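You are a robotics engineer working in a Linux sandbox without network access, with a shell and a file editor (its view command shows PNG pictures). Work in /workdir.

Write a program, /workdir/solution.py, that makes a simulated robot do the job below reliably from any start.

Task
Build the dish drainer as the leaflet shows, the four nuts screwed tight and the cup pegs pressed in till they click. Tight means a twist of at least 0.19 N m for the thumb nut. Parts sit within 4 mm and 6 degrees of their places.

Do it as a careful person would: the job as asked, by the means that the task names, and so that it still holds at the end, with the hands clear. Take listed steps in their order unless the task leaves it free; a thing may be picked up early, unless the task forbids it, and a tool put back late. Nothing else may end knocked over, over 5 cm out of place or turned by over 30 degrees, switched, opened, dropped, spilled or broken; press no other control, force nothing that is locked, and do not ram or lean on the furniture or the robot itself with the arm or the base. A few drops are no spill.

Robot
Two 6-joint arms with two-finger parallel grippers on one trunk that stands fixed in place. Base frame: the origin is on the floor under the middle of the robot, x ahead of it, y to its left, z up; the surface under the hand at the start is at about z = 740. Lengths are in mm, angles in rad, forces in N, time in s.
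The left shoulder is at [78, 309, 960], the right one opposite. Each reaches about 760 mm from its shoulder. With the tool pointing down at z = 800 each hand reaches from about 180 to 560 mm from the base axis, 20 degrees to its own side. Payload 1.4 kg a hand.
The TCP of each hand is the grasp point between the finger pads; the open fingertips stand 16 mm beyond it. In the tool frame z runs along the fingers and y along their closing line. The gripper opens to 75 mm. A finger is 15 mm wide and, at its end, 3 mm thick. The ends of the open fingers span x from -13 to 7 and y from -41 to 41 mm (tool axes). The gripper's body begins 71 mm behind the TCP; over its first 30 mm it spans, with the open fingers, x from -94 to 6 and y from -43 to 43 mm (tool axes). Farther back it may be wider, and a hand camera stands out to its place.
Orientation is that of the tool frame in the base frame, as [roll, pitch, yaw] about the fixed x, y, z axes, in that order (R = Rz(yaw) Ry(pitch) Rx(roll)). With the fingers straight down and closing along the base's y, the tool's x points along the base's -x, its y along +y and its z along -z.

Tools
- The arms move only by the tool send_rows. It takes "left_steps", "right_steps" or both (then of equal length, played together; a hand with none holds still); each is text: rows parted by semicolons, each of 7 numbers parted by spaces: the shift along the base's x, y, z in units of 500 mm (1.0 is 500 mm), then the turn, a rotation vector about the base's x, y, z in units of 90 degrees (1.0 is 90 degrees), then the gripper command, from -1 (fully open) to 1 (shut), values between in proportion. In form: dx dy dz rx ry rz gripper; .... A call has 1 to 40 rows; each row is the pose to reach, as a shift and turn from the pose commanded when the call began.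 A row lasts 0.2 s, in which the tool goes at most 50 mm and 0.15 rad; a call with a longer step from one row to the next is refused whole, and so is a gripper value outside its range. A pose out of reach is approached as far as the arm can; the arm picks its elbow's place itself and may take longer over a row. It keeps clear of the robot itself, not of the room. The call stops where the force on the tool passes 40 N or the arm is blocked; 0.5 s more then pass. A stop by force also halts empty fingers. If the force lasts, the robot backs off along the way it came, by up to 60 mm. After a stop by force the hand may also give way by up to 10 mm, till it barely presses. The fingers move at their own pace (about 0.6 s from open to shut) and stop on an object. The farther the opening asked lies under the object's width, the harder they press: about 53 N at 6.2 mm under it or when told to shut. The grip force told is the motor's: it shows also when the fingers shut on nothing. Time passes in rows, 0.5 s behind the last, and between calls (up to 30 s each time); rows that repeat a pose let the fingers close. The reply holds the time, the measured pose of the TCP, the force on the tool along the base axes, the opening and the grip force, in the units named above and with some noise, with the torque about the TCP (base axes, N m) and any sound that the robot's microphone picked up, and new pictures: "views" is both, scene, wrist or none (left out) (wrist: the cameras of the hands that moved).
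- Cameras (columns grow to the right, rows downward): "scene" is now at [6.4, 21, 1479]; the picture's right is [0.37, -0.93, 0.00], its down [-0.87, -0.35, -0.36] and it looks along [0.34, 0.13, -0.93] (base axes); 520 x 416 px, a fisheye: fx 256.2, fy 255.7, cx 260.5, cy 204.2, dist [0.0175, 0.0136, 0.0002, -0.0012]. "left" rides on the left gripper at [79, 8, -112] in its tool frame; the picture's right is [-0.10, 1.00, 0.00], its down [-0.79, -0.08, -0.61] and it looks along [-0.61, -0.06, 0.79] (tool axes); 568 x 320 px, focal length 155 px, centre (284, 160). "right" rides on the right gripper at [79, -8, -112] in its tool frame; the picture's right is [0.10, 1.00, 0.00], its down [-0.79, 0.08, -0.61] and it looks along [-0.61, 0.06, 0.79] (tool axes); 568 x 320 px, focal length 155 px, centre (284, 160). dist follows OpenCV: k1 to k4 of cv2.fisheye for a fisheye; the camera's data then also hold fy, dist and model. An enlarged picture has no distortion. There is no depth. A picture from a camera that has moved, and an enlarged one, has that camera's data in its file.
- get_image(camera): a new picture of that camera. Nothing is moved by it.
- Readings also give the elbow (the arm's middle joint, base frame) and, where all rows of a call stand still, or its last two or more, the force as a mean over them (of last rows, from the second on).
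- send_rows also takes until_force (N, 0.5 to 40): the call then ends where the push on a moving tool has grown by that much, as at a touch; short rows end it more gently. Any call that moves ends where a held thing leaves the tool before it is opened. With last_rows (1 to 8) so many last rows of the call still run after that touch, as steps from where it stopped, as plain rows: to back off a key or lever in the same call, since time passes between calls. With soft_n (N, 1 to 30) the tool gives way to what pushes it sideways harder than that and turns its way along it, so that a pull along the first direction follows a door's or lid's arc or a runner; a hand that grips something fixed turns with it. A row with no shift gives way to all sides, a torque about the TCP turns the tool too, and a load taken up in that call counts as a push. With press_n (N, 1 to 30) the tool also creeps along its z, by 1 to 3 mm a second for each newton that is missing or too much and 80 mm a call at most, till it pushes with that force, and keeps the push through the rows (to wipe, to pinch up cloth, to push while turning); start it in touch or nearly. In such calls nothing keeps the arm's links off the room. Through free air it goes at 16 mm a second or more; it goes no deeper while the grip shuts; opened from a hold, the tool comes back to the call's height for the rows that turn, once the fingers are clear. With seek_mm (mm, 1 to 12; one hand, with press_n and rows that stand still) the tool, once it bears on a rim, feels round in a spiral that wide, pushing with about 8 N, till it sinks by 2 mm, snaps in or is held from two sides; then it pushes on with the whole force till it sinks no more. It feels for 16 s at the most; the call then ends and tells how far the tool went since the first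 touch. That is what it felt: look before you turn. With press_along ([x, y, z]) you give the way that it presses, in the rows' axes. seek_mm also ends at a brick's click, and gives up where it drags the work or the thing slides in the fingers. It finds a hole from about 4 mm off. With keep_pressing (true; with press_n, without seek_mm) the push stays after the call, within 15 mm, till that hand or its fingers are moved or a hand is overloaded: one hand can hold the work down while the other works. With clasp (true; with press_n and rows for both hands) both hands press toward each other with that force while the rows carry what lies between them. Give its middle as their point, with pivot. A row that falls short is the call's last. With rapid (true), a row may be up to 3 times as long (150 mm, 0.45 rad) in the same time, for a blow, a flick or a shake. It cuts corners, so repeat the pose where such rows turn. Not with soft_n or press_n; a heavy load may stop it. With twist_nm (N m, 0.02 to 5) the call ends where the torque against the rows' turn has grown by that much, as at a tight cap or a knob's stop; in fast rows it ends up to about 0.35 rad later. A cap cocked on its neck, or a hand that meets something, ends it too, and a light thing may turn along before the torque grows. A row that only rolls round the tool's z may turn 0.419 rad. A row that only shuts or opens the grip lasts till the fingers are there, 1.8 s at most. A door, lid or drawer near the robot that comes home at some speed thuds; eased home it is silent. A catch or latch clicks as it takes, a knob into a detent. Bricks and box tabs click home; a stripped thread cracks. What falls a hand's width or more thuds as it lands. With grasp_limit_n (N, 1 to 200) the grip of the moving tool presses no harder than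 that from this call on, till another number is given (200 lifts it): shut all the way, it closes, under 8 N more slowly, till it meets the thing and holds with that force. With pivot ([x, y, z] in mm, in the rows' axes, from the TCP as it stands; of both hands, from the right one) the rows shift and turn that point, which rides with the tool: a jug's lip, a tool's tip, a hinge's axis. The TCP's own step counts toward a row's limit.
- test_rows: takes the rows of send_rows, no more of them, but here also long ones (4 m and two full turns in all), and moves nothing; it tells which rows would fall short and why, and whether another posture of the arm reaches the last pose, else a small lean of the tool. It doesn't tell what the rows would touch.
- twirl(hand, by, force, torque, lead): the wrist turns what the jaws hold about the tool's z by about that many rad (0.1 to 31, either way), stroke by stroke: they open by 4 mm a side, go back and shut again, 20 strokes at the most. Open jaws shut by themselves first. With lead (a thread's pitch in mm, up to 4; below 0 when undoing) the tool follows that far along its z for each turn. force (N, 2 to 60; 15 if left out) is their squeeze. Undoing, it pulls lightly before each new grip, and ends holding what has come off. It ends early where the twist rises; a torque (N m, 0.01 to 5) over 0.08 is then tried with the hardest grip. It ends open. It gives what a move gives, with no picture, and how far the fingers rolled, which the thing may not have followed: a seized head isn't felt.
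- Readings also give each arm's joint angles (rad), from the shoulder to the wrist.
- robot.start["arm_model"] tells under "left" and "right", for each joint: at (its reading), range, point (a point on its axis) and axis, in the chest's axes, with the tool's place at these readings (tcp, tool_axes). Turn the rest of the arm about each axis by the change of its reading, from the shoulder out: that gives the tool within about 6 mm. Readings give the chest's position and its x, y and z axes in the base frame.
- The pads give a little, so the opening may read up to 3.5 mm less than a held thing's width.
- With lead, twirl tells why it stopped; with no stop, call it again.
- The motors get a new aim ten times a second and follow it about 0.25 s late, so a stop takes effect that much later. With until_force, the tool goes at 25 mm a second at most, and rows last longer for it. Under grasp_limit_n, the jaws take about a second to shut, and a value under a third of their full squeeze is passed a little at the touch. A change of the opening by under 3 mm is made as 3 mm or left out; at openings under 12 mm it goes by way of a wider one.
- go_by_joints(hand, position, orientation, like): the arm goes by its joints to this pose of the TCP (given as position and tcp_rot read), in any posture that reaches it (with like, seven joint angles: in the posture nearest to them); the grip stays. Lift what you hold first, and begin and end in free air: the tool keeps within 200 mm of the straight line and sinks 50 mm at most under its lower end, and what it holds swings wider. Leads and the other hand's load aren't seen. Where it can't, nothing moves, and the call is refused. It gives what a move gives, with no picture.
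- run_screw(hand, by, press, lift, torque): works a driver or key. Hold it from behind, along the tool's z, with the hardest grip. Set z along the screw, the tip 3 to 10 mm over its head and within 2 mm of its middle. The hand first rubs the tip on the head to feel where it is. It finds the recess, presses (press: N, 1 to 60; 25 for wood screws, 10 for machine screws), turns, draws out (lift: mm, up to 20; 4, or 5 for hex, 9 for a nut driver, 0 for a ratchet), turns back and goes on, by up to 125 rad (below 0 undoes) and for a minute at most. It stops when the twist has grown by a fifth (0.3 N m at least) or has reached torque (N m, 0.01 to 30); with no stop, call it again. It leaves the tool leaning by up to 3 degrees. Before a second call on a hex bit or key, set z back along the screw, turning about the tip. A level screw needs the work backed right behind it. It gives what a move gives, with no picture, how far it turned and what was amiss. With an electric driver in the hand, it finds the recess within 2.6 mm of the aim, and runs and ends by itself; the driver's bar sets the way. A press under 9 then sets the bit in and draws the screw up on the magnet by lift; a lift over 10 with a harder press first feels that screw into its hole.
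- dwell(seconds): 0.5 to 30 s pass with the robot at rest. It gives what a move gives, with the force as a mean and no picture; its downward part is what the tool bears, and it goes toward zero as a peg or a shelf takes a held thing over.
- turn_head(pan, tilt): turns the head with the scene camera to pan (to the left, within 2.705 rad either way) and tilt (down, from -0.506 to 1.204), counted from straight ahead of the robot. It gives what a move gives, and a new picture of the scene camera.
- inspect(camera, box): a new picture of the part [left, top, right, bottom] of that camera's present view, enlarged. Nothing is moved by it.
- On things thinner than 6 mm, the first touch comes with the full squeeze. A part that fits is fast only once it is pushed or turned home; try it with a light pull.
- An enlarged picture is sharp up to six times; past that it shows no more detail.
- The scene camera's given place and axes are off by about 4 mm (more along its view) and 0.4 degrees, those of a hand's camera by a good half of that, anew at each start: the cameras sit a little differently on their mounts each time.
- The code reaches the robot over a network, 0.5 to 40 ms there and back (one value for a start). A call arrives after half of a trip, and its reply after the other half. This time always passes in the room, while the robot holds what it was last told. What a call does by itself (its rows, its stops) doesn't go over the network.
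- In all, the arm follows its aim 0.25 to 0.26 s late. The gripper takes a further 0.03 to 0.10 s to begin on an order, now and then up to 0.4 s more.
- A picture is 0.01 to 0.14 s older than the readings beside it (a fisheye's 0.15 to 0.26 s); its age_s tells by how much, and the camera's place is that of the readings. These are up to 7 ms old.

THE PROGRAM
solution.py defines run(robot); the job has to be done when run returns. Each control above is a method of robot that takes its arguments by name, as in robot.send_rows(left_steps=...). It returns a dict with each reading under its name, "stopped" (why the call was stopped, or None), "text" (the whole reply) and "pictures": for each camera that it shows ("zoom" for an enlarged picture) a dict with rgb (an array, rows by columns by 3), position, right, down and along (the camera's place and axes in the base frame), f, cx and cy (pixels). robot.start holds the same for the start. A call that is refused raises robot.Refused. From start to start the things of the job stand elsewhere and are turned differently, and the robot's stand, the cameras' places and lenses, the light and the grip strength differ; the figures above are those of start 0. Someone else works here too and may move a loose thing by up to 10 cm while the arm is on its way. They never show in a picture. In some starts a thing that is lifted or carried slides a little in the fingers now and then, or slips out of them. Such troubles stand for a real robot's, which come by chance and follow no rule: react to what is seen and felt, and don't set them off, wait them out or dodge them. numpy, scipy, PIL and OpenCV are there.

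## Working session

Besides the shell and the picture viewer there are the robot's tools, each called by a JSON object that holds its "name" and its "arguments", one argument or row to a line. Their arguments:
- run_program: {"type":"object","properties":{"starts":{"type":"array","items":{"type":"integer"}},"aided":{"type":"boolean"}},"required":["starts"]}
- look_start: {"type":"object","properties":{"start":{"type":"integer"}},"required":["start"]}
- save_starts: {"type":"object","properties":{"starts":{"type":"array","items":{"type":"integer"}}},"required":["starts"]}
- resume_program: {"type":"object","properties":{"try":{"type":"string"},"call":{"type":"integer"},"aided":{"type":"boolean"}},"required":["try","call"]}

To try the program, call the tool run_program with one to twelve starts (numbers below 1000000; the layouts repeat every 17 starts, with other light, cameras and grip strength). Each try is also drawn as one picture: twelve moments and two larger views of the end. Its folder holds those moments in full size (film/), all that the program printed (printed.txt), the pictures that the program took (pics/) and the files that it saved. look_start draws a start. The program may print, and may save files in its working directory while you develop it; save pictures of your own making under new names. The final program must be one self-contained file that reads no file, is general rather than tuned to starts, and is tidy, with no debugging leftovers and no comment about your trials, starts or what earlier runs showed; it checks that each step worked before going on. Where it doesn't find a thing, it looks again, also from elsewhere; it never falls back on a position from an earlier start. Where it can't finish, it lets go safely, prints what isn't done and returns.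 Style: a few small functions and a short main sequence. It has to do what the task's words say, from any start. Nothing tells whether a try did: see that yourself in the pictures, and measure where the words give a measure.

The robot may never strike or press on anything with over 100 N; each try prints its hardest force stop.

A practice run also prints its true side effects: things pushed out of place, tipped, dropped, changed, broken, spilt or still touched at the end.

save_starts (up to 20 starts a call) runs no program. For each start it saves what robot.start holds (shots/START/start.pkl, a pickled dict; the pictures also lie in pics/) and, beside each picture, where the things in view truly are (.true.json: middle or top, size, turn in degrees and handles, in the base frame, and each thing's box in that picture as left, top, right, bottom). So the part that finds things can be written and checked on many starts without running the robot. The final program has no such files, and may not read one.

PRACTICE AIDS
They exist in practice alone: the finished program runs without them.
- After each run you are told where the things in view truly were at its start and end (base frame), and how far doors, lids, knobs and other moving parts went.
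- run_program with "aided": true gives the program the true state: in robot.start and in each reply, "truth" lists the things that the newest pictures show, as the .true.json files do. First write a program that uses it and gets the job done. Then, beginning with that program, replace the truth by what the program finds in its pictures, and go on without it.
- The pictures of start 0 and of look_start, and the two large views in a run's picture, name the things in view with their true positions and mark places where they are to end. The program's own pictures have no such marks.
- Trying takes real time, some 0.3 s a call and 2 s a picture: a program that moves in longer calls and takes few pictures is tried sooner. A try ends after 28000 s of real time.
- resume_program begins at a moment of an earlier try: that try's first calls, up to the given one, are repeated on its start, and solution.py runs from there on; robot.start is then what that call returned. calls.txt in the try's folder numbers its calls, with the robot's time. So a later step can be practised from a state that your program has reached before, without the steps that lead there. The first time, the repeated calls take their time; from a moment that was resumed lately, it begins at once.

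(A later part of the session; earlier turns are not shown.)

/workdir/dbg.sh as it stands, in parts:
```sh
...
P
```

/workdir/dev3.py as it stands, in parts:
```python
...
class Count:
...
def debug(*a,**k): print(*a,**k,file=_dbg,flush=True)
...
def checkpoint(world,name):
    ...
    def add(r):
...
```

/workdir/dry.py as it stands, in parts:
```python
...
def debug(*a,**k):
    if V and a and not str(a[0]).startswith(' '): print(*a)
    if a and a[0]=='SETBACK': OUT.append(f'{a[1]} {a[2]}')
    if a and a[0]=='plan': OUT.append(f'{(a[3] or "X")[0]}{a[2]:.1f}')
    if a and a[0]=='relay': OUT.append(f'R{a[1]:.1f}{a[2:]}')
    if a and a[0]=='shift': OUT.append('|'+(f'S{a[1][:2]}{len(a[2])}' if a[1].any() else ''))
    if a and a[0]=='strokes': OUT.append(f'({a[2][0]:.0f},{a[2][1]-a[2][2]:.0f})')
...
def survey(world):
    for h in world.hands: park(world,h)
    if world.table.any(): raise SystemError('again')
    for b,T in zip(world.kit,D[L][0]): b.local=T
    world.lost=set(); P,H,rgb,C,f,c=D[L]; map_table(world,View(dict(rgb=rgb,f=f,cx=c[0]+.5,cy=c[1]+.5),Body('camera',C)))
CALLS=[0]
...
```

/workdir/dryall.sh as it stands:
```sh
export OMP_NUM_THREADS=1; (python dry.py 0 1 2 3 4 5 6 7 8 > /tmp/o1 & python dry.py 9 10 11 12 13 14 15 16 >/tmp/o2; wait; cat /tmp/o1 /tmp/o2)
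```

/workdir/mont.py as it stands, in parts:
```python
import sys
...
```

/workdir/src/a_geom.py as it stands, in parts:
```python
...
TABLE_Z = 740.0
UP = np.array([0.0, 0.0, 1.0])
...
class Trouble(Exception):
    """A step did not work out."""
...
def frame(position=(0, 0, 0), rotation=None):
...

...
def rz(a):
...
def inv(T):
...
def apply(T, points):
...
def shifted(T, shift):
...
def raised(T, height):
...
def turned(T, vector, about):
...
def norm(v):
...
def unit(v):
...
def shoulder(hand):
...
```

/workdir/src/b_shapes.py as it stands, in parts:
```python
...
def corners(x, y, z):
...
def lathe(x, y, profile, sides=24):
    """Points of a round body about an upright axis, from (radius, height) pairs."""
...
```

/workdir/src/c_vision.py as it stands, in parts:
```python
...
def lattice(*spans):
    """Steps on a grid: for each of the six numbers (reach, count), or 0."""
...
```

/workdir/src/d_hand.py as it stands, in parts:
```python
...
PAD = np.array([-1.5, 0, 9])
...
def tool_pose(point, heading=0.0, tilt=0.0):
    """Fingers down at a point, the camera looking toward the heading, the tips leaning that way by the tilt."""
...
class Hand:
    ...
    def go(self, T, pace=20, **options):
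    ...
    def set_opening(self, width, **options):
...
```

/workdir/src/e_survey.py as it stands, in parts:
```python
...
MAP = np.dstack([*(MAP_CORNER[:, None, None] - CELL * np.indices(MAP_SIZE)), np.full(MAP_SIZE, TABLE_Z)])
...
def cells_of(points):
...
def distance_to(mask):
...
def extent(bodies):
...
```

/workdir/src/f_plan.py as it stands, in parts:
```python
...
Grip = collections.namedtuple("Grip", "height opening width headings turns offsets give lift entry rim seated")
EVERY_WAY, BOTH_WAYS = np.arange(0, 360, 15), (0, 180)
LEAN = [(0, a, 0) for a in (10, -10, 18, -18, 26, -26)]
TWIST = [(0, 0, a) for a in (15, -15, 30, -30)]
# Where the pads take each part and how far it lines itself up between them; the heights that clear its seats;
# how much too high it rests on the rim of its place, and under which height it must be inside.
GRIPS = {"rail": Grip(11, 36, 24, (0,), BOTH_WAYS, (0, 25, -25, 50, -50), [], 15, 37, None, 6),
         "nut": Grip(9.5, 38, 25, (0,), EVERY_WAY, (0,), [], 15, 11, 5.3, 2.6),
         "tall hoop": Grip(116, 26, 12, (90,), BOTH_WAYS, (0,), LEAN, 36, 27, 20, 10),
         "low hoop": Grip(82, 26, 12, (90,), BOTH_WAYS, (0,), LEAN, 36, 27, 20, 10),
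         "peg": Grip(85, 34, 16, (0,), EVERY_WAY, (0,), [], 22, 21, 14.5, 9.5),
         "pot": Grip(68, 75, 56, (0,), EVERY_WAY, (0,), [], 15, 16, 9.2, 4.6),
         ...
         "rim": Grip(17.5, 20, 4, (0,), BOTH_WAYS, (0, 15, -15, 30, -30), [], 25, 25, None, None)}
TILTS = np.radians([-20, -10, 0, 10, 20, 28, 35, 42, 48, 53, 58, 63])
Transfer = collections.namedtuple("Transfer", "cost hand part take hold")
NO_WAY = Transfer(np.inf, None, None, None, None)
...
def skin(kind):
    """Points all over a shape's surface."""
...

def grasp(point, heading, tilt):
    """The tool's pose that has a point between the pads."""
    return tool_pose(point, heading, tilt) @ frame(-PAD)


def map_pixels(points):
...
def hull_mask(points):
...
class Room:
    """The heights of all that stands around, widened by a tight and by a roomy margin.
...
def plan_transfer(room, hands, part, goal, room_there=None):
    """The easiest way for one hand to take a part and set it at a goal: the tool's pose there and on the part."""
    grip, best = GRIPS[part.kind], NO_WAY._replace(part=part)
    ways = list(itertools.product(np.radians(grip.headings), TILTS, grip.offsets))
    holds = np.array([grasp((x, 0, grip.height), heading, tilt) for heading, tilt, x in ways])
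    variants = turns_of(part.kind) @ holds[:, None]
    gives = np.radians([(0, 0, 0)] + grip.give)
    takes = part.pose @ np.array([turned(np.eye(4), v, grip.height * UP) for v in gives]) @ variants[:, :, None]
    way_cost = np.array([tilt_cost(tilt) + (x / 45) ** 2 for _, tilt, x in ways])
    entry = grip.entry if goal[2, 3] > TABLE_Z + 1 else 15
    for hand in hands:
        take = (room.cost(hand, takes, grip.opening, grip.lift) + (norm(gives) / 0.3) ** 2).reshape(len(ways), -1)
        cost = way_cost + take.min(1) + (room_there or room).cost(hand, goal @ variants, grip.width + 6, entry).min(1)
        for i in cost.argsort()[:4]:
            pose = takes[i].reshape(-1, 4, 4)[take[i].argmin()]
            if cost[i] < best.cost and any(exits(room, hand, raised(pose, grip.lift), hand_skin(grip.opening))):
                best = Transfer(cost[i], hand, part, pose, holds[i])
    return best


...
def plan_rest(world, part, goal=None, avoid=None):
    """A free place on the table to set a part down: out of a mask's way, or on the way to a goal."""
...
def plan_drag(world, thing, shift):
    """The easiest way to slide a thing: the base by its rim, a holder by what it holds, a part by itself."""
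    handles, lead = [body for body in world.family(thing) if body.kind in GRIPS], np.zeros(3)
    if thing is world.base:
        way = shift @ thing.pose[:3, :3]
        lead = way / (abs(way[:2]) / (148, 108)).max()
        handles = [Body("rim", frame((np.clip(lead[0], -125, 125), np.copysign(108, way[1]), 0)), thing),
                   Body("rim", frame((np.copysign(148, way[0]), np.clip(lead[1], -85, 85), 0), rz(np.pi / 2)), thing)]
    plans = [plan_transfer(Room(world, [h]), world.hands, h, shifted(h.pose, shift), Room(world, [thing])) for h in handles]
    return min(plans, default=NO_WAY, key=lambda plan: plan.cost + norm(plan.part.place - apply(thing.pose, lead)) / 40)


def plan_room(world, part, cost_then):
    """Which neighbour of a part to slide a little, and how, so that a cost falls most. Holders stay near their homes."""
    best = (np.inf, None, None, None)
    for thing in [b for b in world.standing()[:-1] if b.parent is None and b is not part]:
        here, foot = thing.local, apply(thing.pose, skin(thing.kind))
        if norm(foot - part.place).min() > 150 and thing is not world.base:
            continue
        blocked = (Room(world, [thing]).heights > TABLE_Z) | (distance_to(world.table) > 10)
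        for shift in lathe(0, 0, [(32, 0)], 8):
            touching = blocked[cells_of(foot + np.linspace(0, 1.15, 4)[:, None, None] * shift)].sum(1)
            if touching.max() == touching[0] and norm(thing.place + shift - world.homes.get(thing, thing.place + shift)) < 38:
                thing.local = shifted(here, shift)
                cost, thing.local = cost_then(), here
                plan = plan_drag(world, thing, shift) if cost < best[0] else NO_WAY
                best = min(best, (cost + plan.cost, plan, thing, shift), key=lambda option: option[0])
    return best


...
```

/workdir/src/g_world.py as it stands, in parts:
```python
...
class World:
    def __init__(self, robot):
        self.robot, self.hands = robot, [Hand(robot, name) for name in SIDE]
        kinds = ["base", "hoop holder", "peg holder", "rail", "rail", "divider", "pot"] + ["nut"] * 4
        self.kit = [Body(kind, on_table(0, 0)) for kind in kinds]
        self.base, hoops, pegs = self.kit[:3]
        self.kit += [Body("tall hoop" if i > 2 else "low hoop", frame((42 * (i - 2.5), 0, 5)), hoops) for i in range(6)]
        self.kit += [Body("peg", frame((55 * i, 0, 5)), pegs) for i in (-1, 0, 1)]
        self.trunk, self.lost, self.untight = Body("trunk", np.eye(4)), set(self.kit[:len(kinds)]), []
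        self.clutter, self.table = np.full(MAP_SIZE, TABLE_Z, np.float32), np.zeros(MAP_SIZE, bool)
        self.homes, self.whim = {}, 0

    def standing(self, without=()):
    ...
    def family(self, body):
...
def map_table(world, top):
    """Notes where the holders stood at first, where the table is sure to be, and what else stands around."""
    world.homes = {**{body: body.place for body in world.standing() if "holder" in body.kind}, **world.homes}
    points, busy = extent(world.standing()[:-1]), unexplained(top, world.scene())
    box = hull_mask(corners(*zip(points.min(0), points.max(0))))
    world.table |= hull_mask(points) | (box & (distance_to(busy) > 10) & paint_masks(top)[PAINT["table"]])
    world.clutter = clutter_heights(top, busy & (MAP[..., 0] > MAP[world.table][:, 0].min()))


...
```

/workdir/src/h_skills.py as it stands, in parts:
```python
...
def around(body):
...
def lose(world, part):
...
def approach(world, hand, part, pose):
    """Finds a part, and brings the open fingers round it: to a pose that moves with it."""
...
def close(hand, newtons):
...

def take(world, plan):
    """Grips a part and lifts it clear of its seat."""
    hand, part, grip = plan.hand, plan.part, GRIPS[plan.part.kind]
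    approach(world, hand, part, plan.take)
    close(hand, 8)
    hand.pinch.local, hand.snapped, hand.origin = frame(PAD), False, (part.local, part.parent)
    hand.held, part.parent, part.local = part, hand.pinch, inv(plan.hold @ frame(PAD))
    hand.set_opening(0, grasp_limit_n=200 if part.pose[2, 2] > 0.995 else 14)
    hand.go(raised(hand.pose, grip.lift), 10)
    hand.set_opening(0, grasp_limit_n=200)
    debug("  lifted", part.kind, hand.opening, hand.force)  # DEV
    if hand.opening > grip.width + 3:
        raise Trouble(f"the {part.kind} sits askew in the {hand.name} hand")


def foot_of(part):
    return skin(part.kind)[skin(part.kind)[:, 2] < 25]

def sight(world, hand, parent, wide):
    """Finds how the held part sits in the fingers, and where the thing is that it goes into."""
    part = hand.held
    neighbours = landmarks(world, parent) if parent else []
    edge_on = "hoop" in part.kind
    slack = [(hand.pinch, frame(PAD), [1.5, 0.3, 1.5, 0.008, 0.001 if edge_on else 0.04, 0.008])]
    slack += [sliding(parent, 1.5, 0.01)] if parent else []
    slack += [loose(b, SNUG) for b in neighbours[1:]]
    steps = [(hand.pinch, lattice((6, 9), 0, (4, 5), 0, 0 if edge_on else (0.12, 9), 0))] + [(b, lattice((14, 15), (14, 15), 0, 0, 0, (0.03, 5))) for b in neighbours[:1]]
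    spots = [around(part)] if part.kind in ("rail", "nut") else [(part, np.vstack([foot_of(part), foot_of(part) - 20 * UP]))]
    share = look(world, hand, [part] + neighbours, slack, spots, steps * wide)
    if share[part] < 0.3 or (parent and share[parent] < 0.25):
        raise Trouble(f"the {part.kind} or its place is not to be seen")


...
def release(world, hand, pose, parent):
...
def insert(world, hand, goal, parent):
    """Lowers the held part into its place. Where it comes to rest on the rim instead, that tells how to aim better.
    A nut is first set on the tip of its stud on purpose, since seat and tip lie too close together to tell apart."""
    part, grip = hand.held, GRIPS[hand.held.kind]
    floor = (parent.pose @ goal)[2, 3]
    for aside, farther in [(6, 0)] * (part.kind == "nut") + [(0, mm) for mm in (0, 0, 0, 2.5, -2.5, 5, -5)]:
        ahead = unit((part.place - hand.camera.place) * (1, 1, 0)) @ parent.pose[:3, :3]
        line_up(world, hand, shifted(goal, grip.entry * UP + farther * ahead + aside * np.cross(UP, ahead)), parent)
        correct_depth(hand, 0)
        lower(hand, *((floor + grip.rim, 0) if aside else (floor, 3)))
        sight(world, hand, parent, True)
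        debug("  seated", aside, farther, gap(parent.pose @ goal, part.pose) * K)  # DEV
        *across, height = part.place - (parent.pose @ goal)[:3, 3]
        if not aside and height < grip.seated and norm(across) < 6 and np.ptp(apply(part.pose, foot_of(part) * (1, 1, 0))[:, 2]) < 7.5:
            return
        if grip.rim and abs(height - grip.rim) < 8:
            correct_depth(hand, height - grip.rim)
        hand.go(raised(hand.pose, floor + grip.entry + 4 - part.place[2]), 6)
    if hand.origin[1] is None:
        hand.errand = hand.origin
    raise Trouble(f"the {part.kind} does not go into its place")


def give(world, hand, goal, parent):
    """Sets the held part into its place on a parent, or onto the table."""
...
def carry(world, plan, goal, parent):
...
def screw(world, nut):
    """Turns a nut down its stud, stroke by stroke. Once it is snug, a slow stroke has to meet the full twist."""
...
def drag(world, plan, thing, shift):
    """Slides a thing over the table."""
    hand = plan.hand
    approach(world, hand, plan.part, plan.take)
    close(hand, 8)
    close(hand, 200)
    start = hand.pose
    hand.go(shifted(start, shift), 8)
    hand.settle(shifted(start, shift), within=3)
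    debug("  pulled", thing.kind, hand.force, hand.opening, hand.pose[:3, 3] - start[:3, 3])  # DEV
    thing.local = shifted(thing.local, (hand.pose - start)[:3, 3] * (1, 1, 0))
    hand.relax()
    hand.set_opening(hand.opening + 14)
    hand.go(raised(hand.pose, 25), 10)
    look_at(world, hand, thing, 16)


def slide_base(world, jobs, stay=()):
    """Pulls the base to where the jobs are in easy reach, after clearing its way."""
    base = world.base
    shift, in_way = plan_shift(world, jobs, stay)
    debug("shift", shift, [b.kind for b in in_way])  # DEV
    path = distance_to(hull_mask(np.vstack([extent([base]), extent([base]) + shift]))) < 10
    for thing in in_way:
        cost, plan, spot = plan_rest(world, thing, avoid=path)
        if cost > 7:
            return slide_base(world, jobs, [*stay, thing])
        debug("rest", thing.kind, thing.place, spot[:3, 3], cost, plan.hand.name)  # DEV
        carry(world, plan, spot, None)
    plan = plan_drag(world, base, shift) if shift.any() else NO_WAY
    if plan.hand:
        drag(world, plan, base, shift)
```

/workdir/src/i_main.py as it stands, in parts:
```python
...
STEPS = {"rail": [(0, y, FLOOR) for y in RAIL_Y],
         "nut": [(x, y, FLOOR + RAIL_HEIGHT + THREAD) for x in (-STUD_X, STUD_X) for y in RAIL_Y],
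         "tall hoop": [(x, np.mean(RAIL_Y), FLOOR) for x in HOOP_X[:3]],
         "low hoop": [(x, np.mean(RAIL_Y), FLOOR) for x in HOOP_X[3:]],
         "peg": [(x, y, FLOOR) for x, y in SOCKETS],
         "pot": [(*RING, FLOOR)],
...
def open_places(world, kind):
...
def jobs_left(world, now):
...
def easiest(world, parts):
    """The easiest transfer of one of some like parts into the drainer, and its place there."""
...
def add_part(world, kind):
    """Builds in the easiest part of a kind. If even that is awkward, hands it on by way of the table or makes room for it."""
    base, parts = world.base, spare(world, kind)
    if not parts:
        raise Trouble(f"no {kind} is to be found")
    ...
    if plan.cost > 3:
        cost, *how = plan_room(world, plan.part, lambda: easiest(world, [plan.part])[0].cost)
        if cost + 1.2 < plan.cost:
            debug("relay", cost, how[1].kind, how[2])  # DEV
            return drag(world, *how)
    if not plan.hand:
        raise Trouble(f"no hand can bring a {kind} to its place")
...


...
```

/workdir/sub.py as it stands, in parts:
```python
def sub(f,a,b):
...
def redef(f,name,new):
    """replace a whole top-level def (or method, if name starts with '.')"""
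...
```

```bash
cd /workdir && python - <<'E'
exec(open('sub.py').read())
# --- planning: no leaning grips, holders slide farther and come back
sub('f_plan','''LEAN = [(0, a, 0) for a in (10, -10, 18, -18, 26, -26)]
TWIST = [(0, 0, a) for a in (15, -15, 30, -30)]
''','''TWIST = [15, -15, 30, -30]
''')
sub('f_plan','''(0,), LEAN, 36, 27, 20, 10),
         "low hoop": Grip(82, 26, 12, (90,), BOTH_WAYS, (0,), LEAN, 36''','''(0,), [], 36, 27, 20, 10),
         "low hoop": Grip(82, 26, 12, (90,), BOTH_WAYS, (0,), [], 36''')
sub('f_plan','48, 53, 58, 63])','48, 52, 55, 58, 63])\nASTRAY = 38.0')
redef('f_plan','grasp','''
def grasp(point, heading, tilt):
    """The tool's pose that has a point between the pads; nearer their tips where the tool leans far."""
    return tool_pose(point, heading, tilt) @ frame(-PAD - np.clip(17 * tilt - 13, 0, 3.5) * UP)
''')
sub('f_plan','''    gives = np.radians([(0, 0, 0)] + grip.give)
    takes = part.pose @ np.array([turned(np.eye(4), v, grip.height * UP) for v in gives]) @ variants[:, :, None]
''','''    gives = np.radians([0] + grip.give)
    takes = part.pose @ np.array([frame(rotation=rz(a)) for a in gives]) @ variants[:, :, None]
''')
sub('f_plan','(norm(gives) / 0.3) ** 2','(gives / 0.3) ** 2')
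redef('f_plan','plan_room','''
def free_shifts(world, thing, shifts):
    """Those of some shifts over the table that a thing can make without meeting anything."""
    blocked = (Room(world, [thing]).heights > TABLE_Z) | (distance_to(world.table) > 10)
    path = (shifts + 5 * unit(shifts))[:, None] * np.linspace(0, 1, 12)[:, None]
    touching = blocked[cells_of(apply(thing.pose, skin(thing.kind)) + path[:, :, None])].sum(-1)
    return shifts[touching.max(1) == touching[:, 0]]


def plan_room(world, part, cost_then):
    """Which neighbour of a part to slide, and how, so that a cost falls most.
    A holder goes far only if it will still hold something to pull it back by."""
    best = (np.inf, None, None, None)
    for thing in [b for b in world.standing()[:-1] if b.parent is None and b is not part]:
        here, far = thing.local, thing in world.slid and any(b.kind != part.kind for b in world.family(thing)[1:])
        if norm(apply(here, skin(thing.kind)) - part.place).min() > 150 and thing is not world.base:
            continue
        for shift in free_shifts(world, thing, lathe(0, 0, [(32, 0)] + [(60, 0), (90, 0), (120, 0)] * far, 8)):
            astray = thing in world.slid and norm(world.slid[thing] + shift) > ASTRAY
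            if far or not astray:
                thing.local = shifted(here, shift)
                cost, thing.local = cost_then() + 0.6 * astray + norm(shift) / 150, here
                plan = plan_drag(world, thing, shift) if cost < best[0] else NO_WAY
                best = min(best, (cost + plan.cost / 2, plan, thing, shift), key=lambda option: option[0])
    return best
''')
sub('g_world','self.homes, self.whim = {}, 0','self.slid, self.step, self.whim = {hoops: np.zeros(3), pegs: np.zeros(3)}, None, 0')
sub('g_world','''    """Notes where the holders stood at first, where the table is sure to be, and what else stands around."""
    world.homes = {**{body: body.place for body in world.standing() if "holder" in body.kind}, **world.homes}
''','''    """Notes where the table is sure to be, and what else stands around."""
''')
sub('h_skills','''    thing.local = shifted(thing.local, (hand.pose - start)[:3, 3] * (1, 1, 0))
''','''    moved = (hand.pose - start)[:3, 3] * (1, 1, 0)
    thing.local = shifted(thing.local, moved)
    if thing in world.slid:
        world.slid[thing] += moved
''')
sub('h_skills','''def slide_base(''','''def return_holders(world):
    """Slides the holders that were pulled aside back to near where they stood."""
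    for holder, way in world.slid.items():
        for shift in free_shifts(world, holder, np.outer((20, 30), unit(way)) - way):
            plan = plan_drag(world, holder, shift) if norm(world.slid[holder]) > ASTRAY else NO_WAY
            if plan.hand:
                debug("relay", plan.cost, "back", shift)  # DEV
                drag(world, plan, holder, shift)


def slide_base(''')
redef('h_skills','take','''
def take(world, plan):
    """Grips a part and lifts it clear of its seat. One that sticks or sits askew is set down again."""
    hand, part, grip = plan.hand, plan.part, GRIPS[plan.part.kind]
    approach(world, hand, part, plan.take)
    close(hand, 8)
    hand.pinch.local, hand.snapped, hand.origin = frame(PAD), False, (part.local, part.parent)
    hand.held, part.parent, part.local = part, hand.pinch, inv(plan.hold @ frame(PAD))
    hand.set_opening(0, grasp_limit_n=200)
    start = hand.pose
    hand.go(raised(start, grip.lift), 10, hold=3)
    debug("  lifted", part.kind, hand.opening, hand.force, "%.1f" % (hand.aim - hand.read)[2, 3])  # DEV
    if hand.opening > grip.width + 3 or (hand.aim - hand.read)[2, 3] > 14:
        hand.go(start, 6)
        release(world, hand, *hand.origin)
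        raise Trouble(f"the {part.kind} does not come away cleanly")
''')
sub('h_skills','''    if hand.origin[1] is None:
        hand.errand = hand.origin
''','''    if hand.origin[1] is None:
        hand.errand = hand.origin
        give(world, hand, *hand.errand)
        lose(world, part)
''')
sub('h_skills','lattice((6, 9), 0, (4, 5), 0,','lattice((7.5, 11), 0, (7.5, 11), 0,')
redef('i_main','build','''
def do_step(world, kind):
    """Builds in all parts of one kind; each nut is tightened as soon as it is on."""
    if world.step != kind:
        return_holders(world)
        world.step = kind
    slide_base(world, jobs_left(world, kind))
    for _ in range(20):
        checkpoint(world, f"{kind}{len(open_places(world, kind))}{'s' * len(world.untight)}")  # DEV
        if world.untight:
            screw(world, world.untight[0])
            world.untight.pop(0)
        elif open_places(world, kind):
            add_part(world, kind)
        else:
            return
        world.whim = 0
    raise Trouble(f"the {kind}s get no nearer to their places")


def build(world):
    """Goes through the leaflet's steps from wherever the work stands."""
    for hand in world.hands:
        if hand.held:
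            give(world, hand, *hand.errand)
    for kind in STEPS:
        if open_places(world, kind) or (kind == "nut" and world.untight):
            checkpoint(world, kind)  # DEV
            do_step(world, kind)
''')
E
bash dryall.sh
```

```text
0 17s 964s |S[-140.  -30.]2 r1.3 l0.7 |S[-110.  -20.]0 l0.0 (10,156) r0.0 (0,156) r0.5 (0,120) r1.5 (0,132) | r0.1 r0.1 r0.1 | r1.5 r0.0 r0.0 | l0.0 l0.0 l0.0 | r0.0 | r0.9
1 15s 911s |S[-160.    0.]2 l0.4 l0.1 | l0.0 (0,156) r0.0 (0,156) r0.0 (0,132) r1.5 (10,156) | r0.1 r0.0 r0.5 | r1.5 r0.0 r0.0 | l0.0 l0.0 l0.0 | r0.7 | r0.0
2 11s 631s |S[-160.  -50.]2 l0.4 l0.0 | r0.0 (0,96) l0.0 (10,156) l0.0 (0,156) r0.2 (0,120) | r1.1 r2.1 Xinf no hand can bring a tall hoop to its place ['<lambda>', 'build', 'do_step', 'add_part'] FAIL again @attempt><lambda>>get_ready>survey
3 11s 548s |S[-110.   20.]1 l0.5 l1.6 | r0.0 (0,156) r0.0 (0,156) r0.4 (20,96) r0.8 (35,96) | Xinf R2.0('hoop holder', array([-33.27,   0.  ,   0.  ])) r1.7 Xinf no hand can bring a tall hoop to its place ['<lambda>', 'build', 'do_step', 'add_part'] FAIL again @attempt><lambda>>get_ready>survey
4 17s 924s |S[-180.  -10.]3 l0.0 l0.0 | r0.0 (0,156) l0.0 (0,156) l0.0 (0,156) l0.0 (0,144) | r1.1 r0.7 r1.0 | r1.6 r0.1 r0.0 | l0.0 l0.0 l0.0 | r0.0 | r0.0
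5 15s 893s |S[-140.  -40.]1 l0.1 l1.0 | l0.0 (0,156) l0.0 (0,156) l0.3 (0,120) l1.0 (0,72) | r1.1 r1.1 Xinf R1.4('hoop holder', array([-62.37,   0.  ,   0.  ])) r0.4 R0.0('back', array([42.37,  0.  ,  0.  ])) | r1.6 r0.1 r0.0 | l0.0 l0.0 l0.1 | r0.0 | r0.0
6 16s 936s |S[-150.  -10.]3 l0.0 l0.0 | l0.0 (0,156) l0.0 (0,156) l0.0 (0,156) l0.2 (0,156) | r0.0 r0.0 r0.0 | r0.1 r0.0 r1.5 | l0.7 l0.3 l0.0 | r1.1 | r1.0
7 16s 919s |S[-80. -10.]2 l0.5 l0.1 | l0.0 (10,156) l0.0 (0,156) r0.0 (0,96) l1.0 (0,120) | r0.3 r0.1 r0.1 | r1.5 r0.0 r0.0 | l0.0 l0.0 l0.0 | r0.0 | r0.0
8 16s 969s |S[-140.  -20.]2 l0.0 l0.0 | r0.0 (0,120) r0.0 (0,144) l0.0 (0,156) l0.0 (0,156) | r2.5 r1.3 r3.5 R1.3('hoop holder', array([-33.27,   0.  ,   0.  ])) r1.1 | r1.7 r0.1 r0.0 | l0.0 l0.2 l0.7 | l0.0 | r0.0
9 14s 910s |S[-30. -20.]0 l0.0 l0.0 |S[-30. -20.]0 r0.0 (0,156) l0.0 (0,156) r0.2 (0,156) l1.1 (0,156) |S[-30. -20.]0 l1.5 r1.0 r0.5 | r1.6 r0.1 r0.0 | l0.0 l0.0 l0.0 | r0.0 | r0.0
10 16s 910s |S[-140.  -10.]2 l0.4 l0.1 | l0.0 (10,156) r0.0 (0,144) l0.0 (0,156) r1.1 (0,132) | r0.7 r0.4 r1.0 | r1.6 r0.1 r0.0 | l0.0 l0.0 l0.0 | r3.1 | r0.0
11 12s 653s |S[-120.   10.]2 l0.1 l0.0 | r0.0 (0,156) r0.0 (0,156) r0.0 (0,156) l0.0 (0,156) | Xinf R0.7('hoop holder', array([-33.27,   0.  ,   0.  ])) r0.4 Xinf no hand can bring a tall hoop to its place ['<lambda>', 'build', 'do_step', 'add_part'] FAIL again @attempt><lambda>>get_ready>survey
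12 17s 950s |S[-140.   10.]3 l0.2 l0.0 | r0.0 (0,156) l0.0 (0,156) r0.2 (0,132) l0.5 (0,144) | r0.2 r0.1 r0.2 | r1.5 r0.0 r0.0 | l0.0 l0.0 l0.3 | r0.0 | r0.0
13 13s 879s |S[-110.   10.]0 l0.0 l0.0 | l0.0 (0,156) r0.0 (0,156) r0.2 (0,156) r1.2 (0,156) |S[  0. -30.]0 r1.2 r0.7 r1.0 | r1.6 r0.0 r0.0 | l0.0 l0.0 l0.0 | r0.4 | r0.0
14 13s 645s |S[-140.   20.]3 l1.1 l0.3 | l0.0 (0,156) l0.2 (10,156) l1.0 (0,156) l5.1 (10,144) |S[  0. -40.]0 r1.0 r2.0 Xinf no hand can bring a tall hoop to its place ['<lambda>', 'build', 'do_step', 'add_part'] FAIL again @attempt><lambda>>get_ready>survey
15 16s 888s |S[-110.   30.]2 l0.3 l0.0 | r0.0 (0,156) r0.0 (0,156) l0.7 (35,108) l1.1 (28,72) | r1.4 r1.2 Xinf R2.0('hoop holder', array([-44.11, -44.11,   0.  ])) r1.0 R0.0('back', array([29.96, 29.96,  0.  ])) | r1.6 r0.0 r0.0 | l0.4 l0.0 l0.5 | r1.2 | r0.8
16 16s 952s |S[-110.   10.]2 l0.1 l0.0 | r0.0 (0,156) l0.0 (0,156) r0.9 (0,156) Xinf R2.9('hoop holder', array([66.16, 66.16,  0.  ])) r1.7 (0,108) R0.0('back', array([-52.02, -52.02,   0.  ])) | r0.3 r0.1 r0.1 | r1.5 r0.0 r0.0 | l0.0 l0.0 l0.0 | r0.0 | l0.3
```

```bash
cd /workdir && cat >> dry.py <<'E'
E
python - <<'E'
s=open('/workdir/dry.py').read()
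s=s.replace("    if world.table.any(): raise SystemError('again')","""    if world.table.any():
        H=Room(world).heights-TABLE_Z; im=np.dstack([np.clip(H*2+60*(H>0),0,255)]*3).astype(np.uint8); im[...,0]=np.where(world.table&(H==0),120,im[...,0])
        cv2.imwrite(f'v/dry{L}.png',im[30:,100:650]); raise SystemError('again')""")
open('/workdir/dry.py','w').write(s)
E
export OMP_NUM_THREADS=1; (python dry.py 2 3 >/dev/null & python dry.py 11 14 >/dev/null; wait); python mont.py v/a.png 2 1 v/dry2.png v/dry3.png v/dry11.png v/dry14.png
```

```text
(no output)
```

View /workdir/v/a.png

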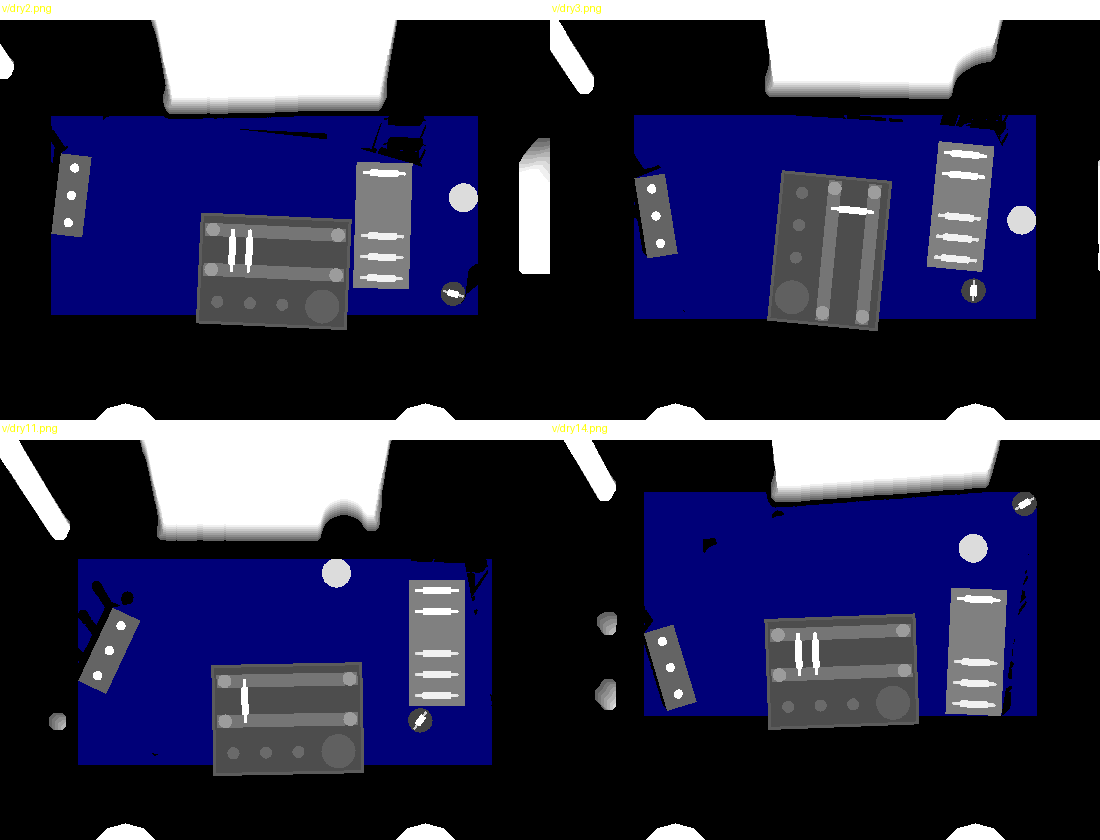

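```bash
cd /workdir && python - <<'E'
exec(open('sub.py').read())
redef('f_plan','free_shifts','')
redef('f_plan','plan_shift','''
def small_things(world, but):
    return [b for b in world.standing([but]) if b.parent is None and b.kind in ("nut", "pot", "divider")]


def in_way(thing, shifts, other):
    """For each of some shifts of a thing, whether another, small one lies in its way."""
    path = shifts[:, None] * np.linspace(0.1, 1, 12)[:, None]
    beside = abs(apply(inv(thing.pose), other.place - path)[..., :2]) - skin(thing.kind)[:, :2].max(0)
    now = abs(apply(inv(thing.pose), other.place)[:2]) - skin(thing.kind)[:, :2].max(0)
    return norm(beside.clip(0)).min(1) < min(norm(skin(other.kind)[:, :2]).max() + 12, norm(now.clip(0)) - 0.5)


def slide_costs(world, thing, shifts):
    """What it costs to clear the way for each of some shifts of a thing; infinite if it would meet something large,
    end hard by a loose rail or under the robot, or hang too far over the table's edge."""
    small, side = small_things(world, thing), np.linspace(-1, 1, 21)
    edge = np.vstack([corners(side, (-1, 1), [0]), corners((-1, 1), side, [0])]) * (skin(thing.kind).max(0) + 3)
    path, cost = shifts[:, None] * np.linspace(0, 1, 12)[:, None], np.zeros(len(shifts))
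    rails = [hull_mask(extent([b])) for b in world.standing([thing, world.base]) if b.kind == "rail"]
    tests = [(Room(world, [thing] + small).heights > TABLE_Z, edge, path), (MAP[..., 0] < 215, edge, path[:, [0, -1]]),
             (distance_to(world.table) > 4, 0.62 * edge, path[:, [0, -1]])]
    for mask, points, where in tests + [(distance_to(rail) < 14, edge, path[:, [0, -1]]) for rail in rails]:
        touching = mask[cells_of(apply(thing.pose, points) + where[:, :, None])].sum(-1)
        cost[(touching > touching[:, :1]).any(1)] = np.inf
    for other in small:
        cost[in_way(thing, shifts, other)] += np.inf if other in world.stuck or thing.kind in GRIPS else 1.5
    return cost


def plan_shift(world, jobs):
    """Where to slide the base so that jobs (hands, point on the base, weight) come within easy reach."""
    shifts = corners(np.arange(-220, 31, 10), np.arange(-200, 201, 10), [0])
    cost = np.where(norm(shifts) > 0, 2 + norm(shifts) / 150, 0) + slide_costs(world, world.base, shifts)
    for hands, point, weight in jobs:
        reach = np.min([norm((apply(world.base.pose, point) + shifts - shoulder(hand))[:, :2]) for hand in hands], 0)
        cost += weight * (np.maximum(reach - 450, 0) / 50) ** 2
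    return shifts[cost.argmin()]
''')
redef('f_plan','plan_room','''
def plan_room(world, part, cost_then):
    """Which neighbour of a part to slide, and how, so that a cost falls most.
    A holder goes far only if it will still hold something to pull it back by."""
    best = (np.inf, None, None)
    for thing in [b for b in world.standing()[:-1] if b.parent is None and b is not part]:
        here, far = thing.local, thing in world.slid and any(b.kind != part.kind for b in world.family(thing)[1:])
        if norm(apply(here, skin(thing.kind)) - part.place).min() > 150 and thing is not world.base:
            continue
        shifts = lathe(0, 0, [(32, 0)] + [(60, 0), (90, 0), (120, 0)] * far, 8) @ here[:3, :3].T
        for shift, cost in zip(shifts, slide_costs(world, thing, shifts) + norm(shifts) / 150):
            astray = thing in world.slid and norm(world.slid[thing] + shift) > ASTRAY
            if cost < best[0] and (far or not astray):
                thing.local = shifted(here, shift)
                cost, thing.local = cost + cost_then() + 0.6 * astray, here
                if cost < best[0]:
                    best = min(best, (cost + plan_drag(world, thing, shift).cost / 2, thing, shift), key=lambda option: option[0])
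    return best
''')
sub('f_plan','Room(world, [thing])) for h in handles]','Room(world, [thing] + small_things(world, thing)))\n             for h in handles]')
sub('g_world','self.slid, self.step, self.whim = {hoops: np.zeros(3), pegs: np.zeros(3)}, None, 0','self.slid, self.stuck, self.step, self.whim = {hoops: np.zeros(3), pegs: np.zeros(3)}, set(), None, 0')
redef('h_skills','slide_base','''
def slide_aside(world, thing, shift):
    """Clears a thing's way of small things and slides it. Tells whether the way could be cleared."""
    path = distance_to(hull_mask(np.vstack([extent([thing]), extent([thing]) + shift]))) < 10
    for other in small_things(world, thing):
        if in_way(thing, shift[None], other)[0]:
            cost, plan, spot = plan_rest(world, other, avoid=path)
            if cost > 7:
                world.stuck.add(other)
                return False
            debug("rest", other.kind, other.place, spot[:3, 3], cost, plan.hand.name)  # DEV
            carry(world, plan, spot, None)
    plan = plan_drag(world, thing, shift) if shift.any() else NO_WAY
    debug("shift", shift, thing.kind, plan.cost)  # DEV
    if plan.hand:
        drag(world, plan, thing, shift)
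    return True
''')
redef('h_skills','return_holders','')
s=open('src/h_skills.py').read().rstrip('\n')+'''


def return_holders(world):
    """Slides the holders that were pulled aside back to near where they stood."""
    for holder, way in world.slid.items():
        shifts = np.vstack([lathe(0, 0, [(24, 0)], 12), np.zeros(3)]) - way
        cost = slide_costs(world, holder, shifts) + norm(shifts) / 100
        if norm(way) > ASTRAY and np.isfinite(cost.min()):
            slide_aside(world, holder, shifts[cost.argmin()])


'''
open('src/h_skills.py','w').write(s)
sub('i_main','''        cost, *how = plan_room(world, plan.part, lambda: easiest(world, [plan.part])[0].cost)
        if cost + 1.2 < plan.cost:
            debug("relay", cost, how[1].kind, how[2])  # DEV
            return drag(world, *how)
''','''        cost, thing, shift = plan_room(world, plan.part, lambda: easiest(world, [plan.part])[0].cost)
        if cost + 1.2 < plan.cost:
            debug("relay", cost)  # DEV
            return slide_aside(world, thing, shift)
''')
sub('i_main','''    slide_base(world, jobs_left(world, kind))
''','''    world.stuck.clear()
    while not slide_aside(world, world.base, plan_shift(world, jobs_left(world, kind))):
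        continue
''')
s=open('dry.py').read()
s=s.replace("""if a and a[0]=='shift': OUT.append('|'+(f'S{a[1][:2]}{len(a[2])}' if a[1].any() else ''))""","""if a and a[0]=='shift': OUT.append(('|' if a[2]=='base' else a[2][:4])+(f'S({a[1][0]:.0f},{a[1][1]:.0f}){a[3]:.1f}' if a[1].any() else ''))
    if a and a[0]=='rest': OUT.append(f'~{a[1][:3]}{a[4]:.1f}')""").replace("OUT.append(f'R{a[1]:.1f}{a[2:]}')","OUT.append(f'R{a[1]:.1f}')")
open('dry.py','w').write(s)
E
bash dryall.sh
```

```text
0 17s 939s ~nut0.4 ~nut0.8 |S(-140,-20)1.6 l0.3 l0.1 | l0.0 (0,156) r0.0 (0,156) r0.5 (0,120) r1.5 (10,156) | r0.1 r0.0 r0.0 | r1.5 r0.0 r0.0 | l0.0 l0.0 l0.0 | r0.0 | r0.9
1 16s 911s ~nut0.6 ~nut0.5 |S(-160,0)0.9 l0.4 l0.1 | l0.0 (0,156) r0.0 (0,156) r0.0 (0,132) r1.5 (10,156) | r0.1 r0.0 r0.5 | r1.5 r0.0 r0.0 | l0.0 l0.0 l0.0 | r0.7 | r0.0
2 16s 927s ~nut0.3 ~nut0.5 |S(-170,-50)0.1 l0.3 l0.0 | r0.0 (0,96) l0.0 (0,156) l0.0 (0,156) r0.2 (0,108) | r1.1 r2.1 Xinf R1.6 hoopS(-94,3)0.0 r0.3 hoopS(69,-3)0.0 | r1.6 r0.0 r0.0 | l0.0 l0.2 l0.7 | r0.0 | r0.0
3 17s 908s ~nut0.6 |S(-140,20)0.4 l0.3 l1.6 | r0.0 (0,156) r0.0 (0,156) r0.4 (20,144) r0.7 (28,108) | Xinf R1.7 hoopS(-33,3)0.0 r1.4 Xinf R2.9 ~div0.3 hoopS(-93,9)0.0 r0.2 r0.8 hoopS(102,-12)0.0 | r1.5 r0.0 r0.0 | l0.5 l0.0 l0.0 | r0.0 | r0.1
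4 17s 922s ~nut0.4 ~nut0.7 ~nut0.8 |S(-190,-10)0.0 l0.0 l0.0 | r0.0 (0,144) l0.0 (0,156) l0.0 (0,156) l0.0 (0,144) | r1.1 r0.7 r1.0 | r1.6 r0.1 r0.0 | l0.0 l0.0 l0.0 | r0.0 | r0.0
5 16s 903s ~nut1.0 |S(-160,-40)0.0 l0.1 l1.0 | l0.0 (0,156) l0.0 (0,156) l0.2 (0,108) l0.7 (0,96) | r0.9 r1.1 Xinf R1.4 hoopS(-62,-0)0.0 r0.4 hoopS(38,0)0.0 | r1.6 r0.0 r0.0 | l0.0 l0.0 l0.1 | r0.0 | r0.0
6 18s 936s ~nut0.5 ~nut0.9 ~nut0.9 |S(-150,-10)0.0 l0.0 l0.0 | l0.0 (0,156) l0.0 (0,156) l0.0 (0,156) l0.2 (0,156) | r0.0 r0.0 r0.0 | r0.1 r0.0 r1.5 | l0.7 l0.3 l0.0 | r1.1 | r1.0
7 17s 919s ~nut0.6 ~nut0.5 |S(-80,-10)0.0 l0.5 l0.1 | l0.0 (10,156) l0.0 (0,156) r0.0 (0,96) l1.0 (0,120) | r0.3 r0.1 r0.1 | r1.5 r0.0 r0.0 | l0.0 l0.0 l0.0 | r0.0 | r0.0
8 18s 969s ~pot0.6 ~nut0.9 |S(-140,-20)0.7 l0.0 l0.0 | r0.0 (0,120) r0.0 (0,144) l0.0 (0,156) l0.0 (0,156) | r2.5 r1.3 r3.5 R1.3 hoopS(-33,1)0.0 r1.1 | r1.7 r0.1 r0.0 | l0.0 l0.2 l0.7 | l0.0 | r0.0
9 15s 910s |S(-30,-20)inf l0.0 l0.0 |S(-30,-20)inf r0.0 (0,156) l0.0 (0,156) r0.2 (0,156) l1.1 (0,156) |S(-30,-20)inf l1.5 r1.0 r0.5 | r1.6 r0.1 r0.0 | l0.0 l0.0 l0.0 | r0.0 | r0.0
10 17s 909s ~nut0.6 ~nut0.8 |S(-160,-10)0.0 l0.3 l0.0 | l0.0 (0,156) r0.0 (0,144) l0.0 (0,156) r1.1 (0,144) | r0.5 r0.3 r0.9 | r1.6 r0.0 r0.0 | l0.0 l0.0 l0.0 | r3.1 | r0.0
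11 19s 990s ~nut0.3 ~nut0.3 |S(-130,10)0.0 l0.1 l0.0 | r0.0 (0,156) r0.0 (0,156) r0.0 (0,156) l0.0 (0,156) | Xinf R0.8 hoopS(-24,-23)0.0 r0.6 Xinf R2.6 ~div0.3 hoopS(-62,0)0.0 r0.1 Xinf R0.9 hoopS(-33,0)0.0 r0.1 hoopS(95,23)0.0 | r1.5 r0.0 r0.0 | l0.0 l0.0 l0.0 | r1.1 | r0.0
12 17s 940s ~nut0.3 ~nut1.0 ~nut0.7 |S(-150,10)0.0 l0.1 l0.0 | r0.0 (0,156) l0.0 (0,156) r0.2 (0,132) l0.4 (10,156) | r0.1 r0.1 r0.2 | r1.5 r0.0 r0.0 | l0.0 l0.0 l0.3 | r0.0 | r0.0
13 14s 879s |S(-110,10)1.0 l0.0 l0.0 | l0.0 (0,156) r0.0 (0,156) r0.2 (0,156) r1.2 (0,156) |S(0,-30)inf r1.2 r0.7 r1.0 | r1.6 r0.0 r0.0 | l0.0 l0.0 l0.0 | r0.4 | r0.0
14 19s 934s ~nut2.0 ~nut2.6 ~nut3.5 |S(-150,20)0.1 l1.0 l0.2 | l0.0 (10,156) l0.2 (0,156) l1.0 (0,156) l5.1 (10,156) |S(0,-50)inf r0.9 r1.6 Xinf R2.0 hoopS(-42,46)0.0 r1.0 hoopS(30,-25)0.0 | r1.6 r0.1 r0.1 | l0.0 l0.0 l0.0 | r1.5 | r7.0
15 18s 918s ~nut0.5 ~nut0.5 |S(-140,30)0.1 l0.1 l0.0 | r0.0 (0,156) r0.0 (0,156) l0.4 (28,120) l0.8 (20,84) | r0.8 r1.2 Xinf R1.3 hoopS(-94,0)0.0 r0.1 hoopS(69,-0)0.0 | r1.5 r0.0 r0.0 | l0.2 l0.0 l0.5 | r1.2 | r0.8
16 19s 963s ~div0.5 ~nut0.4 |S(-110,20)0.7 l0.1 l0.1 | r0.0 (0,156) l0.0 (0,156) r0.9 (0,156) Xinf R2.7 hoopS(62,-2)0.0 r1.7 (0,156) hoopS(-38,2)0.0 | r0.3 r0.1 r0.1 | r1.5 r0.0 r0.0 | l0.0 l0.0 l0.0 | r0.0 | l0.3
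```

```bash
cd /workdir && ls -d runs/043*; for d in runs/043_*; do echo $d; bash dbg.sh ${d#runs/} 'share|zero|camera|^check' | grep -E -A3 "seated" | grep -E "TRUE (tall|low) hoop|seated" | grep -B1 TRUE | grep -v '^--' | paste - - | cut -c1-170 | head -6; done; grep -m2 'TRUE tall' runs/043_start12/debug.txt
```

```text
runs/043_start34
runs/043_start36
runs/043_start38
runs/043_start39
runs/043_start40
runs/043_start41
runs/043_start42
runs/043_start44
runs/043_start45
runs/043_start47
runs/043_start50
runs/043_start77
runs/043_start34
runs/043_start36
  seated 0 0 [0.1 1.5 -0.1 5.6 -4.1 -4.6]	  TRUE tall hoop stand [-1.2 -0.9 -0.1] tilt 0 rel [0.4 0.8 -0.1]
  seated 0 0 [0.5 -1.6 -0.1 -2.2 2.5 4.1]	  TRUE tall hoop stand [-0.7 0.2 -0.1] tilt 4 rel [1.1 0.2 -0.1]
runs/043_start38
  seated 0 0 [0.4 0.6 -1.1 4.1 -0.8 3.4]	  TRUE tall hoop stand [-0.1 1.9 -0.2] tilt 3 rel [0.1 0.8 -0.2]
  seated 0 0 [0.6 0.3 0 2.3 2.3 7.8]	  TRUE tall hoop stand [0.1 3.1 -0.1] tilt 2 rel [-0.2 0.4 -0.1]
runs/043_start39
  seated 0 0 [1.2 0.5 0 0.1 -3.3 -0.9]	  TRUE tall hoop stand [-0.9 -0.4 -0.1] tilt 2 rel [0.4 -0.1 -0.1]
  seated 0 0 [1.2 0.6 0.7 3.2 0.4 5.3]	  TRUE tall hoop stand [0.1 0.2 -0.1] tilt 0 rel [-0.1 0.1 -0.1]
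  seated 0 0 [-0.6 1.9 18.2 11. 0.6 11.9]	  TRUE tall hoop held [3.5 -1.1 0] tilt 1 rel [-0.4 3.3 0]
  seated 0 0 [0.9 3.5 0 14.1 1.1 -2.5]	  TRUE tall hoop stand [1. -0.9 -0.2] tilt 2 rel [-0.6 1. -0.2]
runs/043_start40
  seated 0 0 [0 -0.7 0.9 0.2 2.5 5.2]	  TRUE tall hoop stand [-4.9 -4.3 -0.3] tilt 1 rel [0.1 0.2 -0.3]
  seated 0 0 [0.1 1.6 20. 5. 1. 2.7]	  TRUE tall hoop held [-3.4 -4.9 0.2] tilt 0 rel [-0.4 0.1 0.2]
  seated 0 0 [0.4 0.1 0.2 0.7 0.8 4.4]	  TRUE tall hoop stand [-3.5 -6.1 -0.3] tilt 2 rel [-0.2 -0.6 -0.3]
  seated 0 0 [0.1 -0.3 -0.1 -2.8 -0.2 4.2]	  TRUE tall hoop stand [-3.8 -2.4 -0.2] tilt 2 rel [0.4 -0.1 -0.2]
  seated 0 0 [0.2 -0.1 0.9 2.4 0.7 0.6]	  TRUE low hoop stand [-3. -4.4 -0.7] tilt 3 rel [0.2 0 -0.7]
  seated 0 0 [0.3 0 0.5 -1.8 -5.2 4.8]	  TRUE low hoop stand [-2.8 -6.3 -0.8] tilt 3 rel [-0.4 -0.1 -0.8]
runs/043_start41
runs/043_start42
  seated 0 0 [0 6.9 5.1 18.5 3.7 -1.7]	  TRUE tall hoop held [2.7 -6.3 1.6] tilt 6 rel [0.7 -3.4 1.6]
  seated 0 0 [1.4 6.4 6.9 21.2 -9.2 9.7]	  TRUE tall hoop held [2.9 -6.1 0.9] tilt 6 rel [0.7 -3.4 0.9]
  seated 0 0 [1.1 6.3 5.3 21. -9.4 5.1]	  TRUE tall hoop held [2.2 -5.9 0.8] tilt 6 rel [0.5 -4.1 0.8]
  seated 0 2.5 [0.8 8.4 4.5 17.9 -2.5 2.4]	  TRUE tall hoop held [2.9 -7.1 1.2] tilt 5 rel [1.3 -3.2 1.2]
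  seated 0 -2.5 [0.8 0.1 1.3 10. -2.7 -2.8]	  TRUE tall hoop stand [8.3 -5.8 -0.2] tilt 2 rel [0.7 1.4 -0.2]
  seated 0 0 [0.1 -0.3 2.5 -0.8 1.9 0.5]	  TRUE tall hoop stand [6.7 -5.6 -0.2] tilt 0 rel [0.5 0.7 -0.2]
runs/043_start44
runs/043_start45
  seated 0 0 [0 -0.6 1.9 0.6 3.3 -1.7]	  TRUE tall hoop stand [5.9 0.8 -0.2] tilt 1 rel [-0.1 -0.2 -0.2]
  seated 0 0 [0.5 0.5 2.4 3.3 -1.8 -0.5]	  TRUE tall hoop stand [5.4 0 -0.2] tilt 0 rel [0.2 0 -0.2]
  seated 0 0 [0.7 0.3 4.1 4.3 0.8 0.2]	  TRUE tall hoop stand [5.3 -0.5 -0.2] tilt 1 rel [-0.5 0 -0.2]
  seated 0 0 [-0.5 -0.2 1.6 0.5 7.2 7.5]	  TRUE low hoop stand [5.2 -0.6 0.3] tilt 0 rel [-0.1 0.1 0.3]
  seated 0 0 [0.8 -1.3 0.8 -3.6 -1.8 1.7]	  TRUE low hoop stand [4.5 0.2 0.3] tilt 0 rel [-0.2 0.3 0.3]
  seated 0 0 [0.2 -0.5 -0.1 -2.3 -1.4 -0.6]	  TRUE low hoop stand [4.2 -1.2 -0.7] tilt 3 rel [0.6 0.3 -0.7]
runs/043_start47
  seated 0 0 [0.6 0.6 1.6 2.7 -1.1 2.6]	  TRUE tall hoop stand [-2.3 2.9 -0.2] tilt 0 rel [1. 0.6 -0.2]
  seated 0 0 [1.2 -1.1 1.6 -1.7 -1.9 10.9]	  TRUE tall hoop stand [-1.6 2.8 -0.2] tilt 0 rel [-0.1 0.5 -0.2]
  seated 0 0 [1.1 0.1 0.7 6. -7.3 -0.4]	  TRUE tall hoop stand [-3.1 2.4 -0.2] tilt 2 rel [-0.4 -0.6 -0.2]
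  seated 0 0 [0.7 1.7 1.1 5.8 -4.5 8.8]	  TRUE low hoop stand [-3.5 4.5 -0.5] tilt 2 rel [-0.1 -0.6 -0.5]
  seated 0 0 [0.4 0.5 0.9 -0.3 4.6 2.9]	  TRUE low hoop stand [-2.9 2.1 -0.7] tilt 2 rel [-0.1 -0.4 -0.7]
  seated 0 0 [0.1 0.7 0 7.4 8.5 5.]	  TRUE low hoop stand [-3.3 0.1 -0.7] tilt 3 rel [-0.4 -0.7 -0.7]
runs/043_start50
  seated 0 0 [0.2 -0.3 -0.1 2.1 1.2 5.9]	  TRUE tall hoop stand [4.2 4.9 -0.2] tilt 1 rel [-0.1 0.4 -0.2]
  seated 0 0 [0.7 0.9 0.6 3.2 0.4 4.2]	  TRUE tall hoop stand [4.9 3.6 -0.2] tilt 0 rel [0.9 0.2 -0.2]
  seated 0 0 [0.4 3.6 0.5 7. -7.8 3.]	  TRUE tall hoop stand [6.3 4.1 -0.2] tilt 2 rel [-0.2 0.1 -0.2]
  seated 0 0 [-0.1 0.6 -0.1 1.5 0 1.9]	  TRUE low hoop stand [5.1 3.4 -0.7] tilt 3 rel [0.3 0.1 -0.7]
  seated 0 0 [0.3 -0.1 1. 5.6 -1.5 2.7]	  TRUE low hoop stand [4.9 2.5 -0.7] tilt 2 rel [0.5 0.3 -0.7]
  seated 0 0 [0.2 0.2 0.5 2.4 -0.6 -2.9]	  TRUE low hoop stand [5.1 1. -0.7] tilt 3 rel [0.6 0.7 -0.7]
runs/043_start77grep: runs/043_start12/debug.txt: No such file or directory
```

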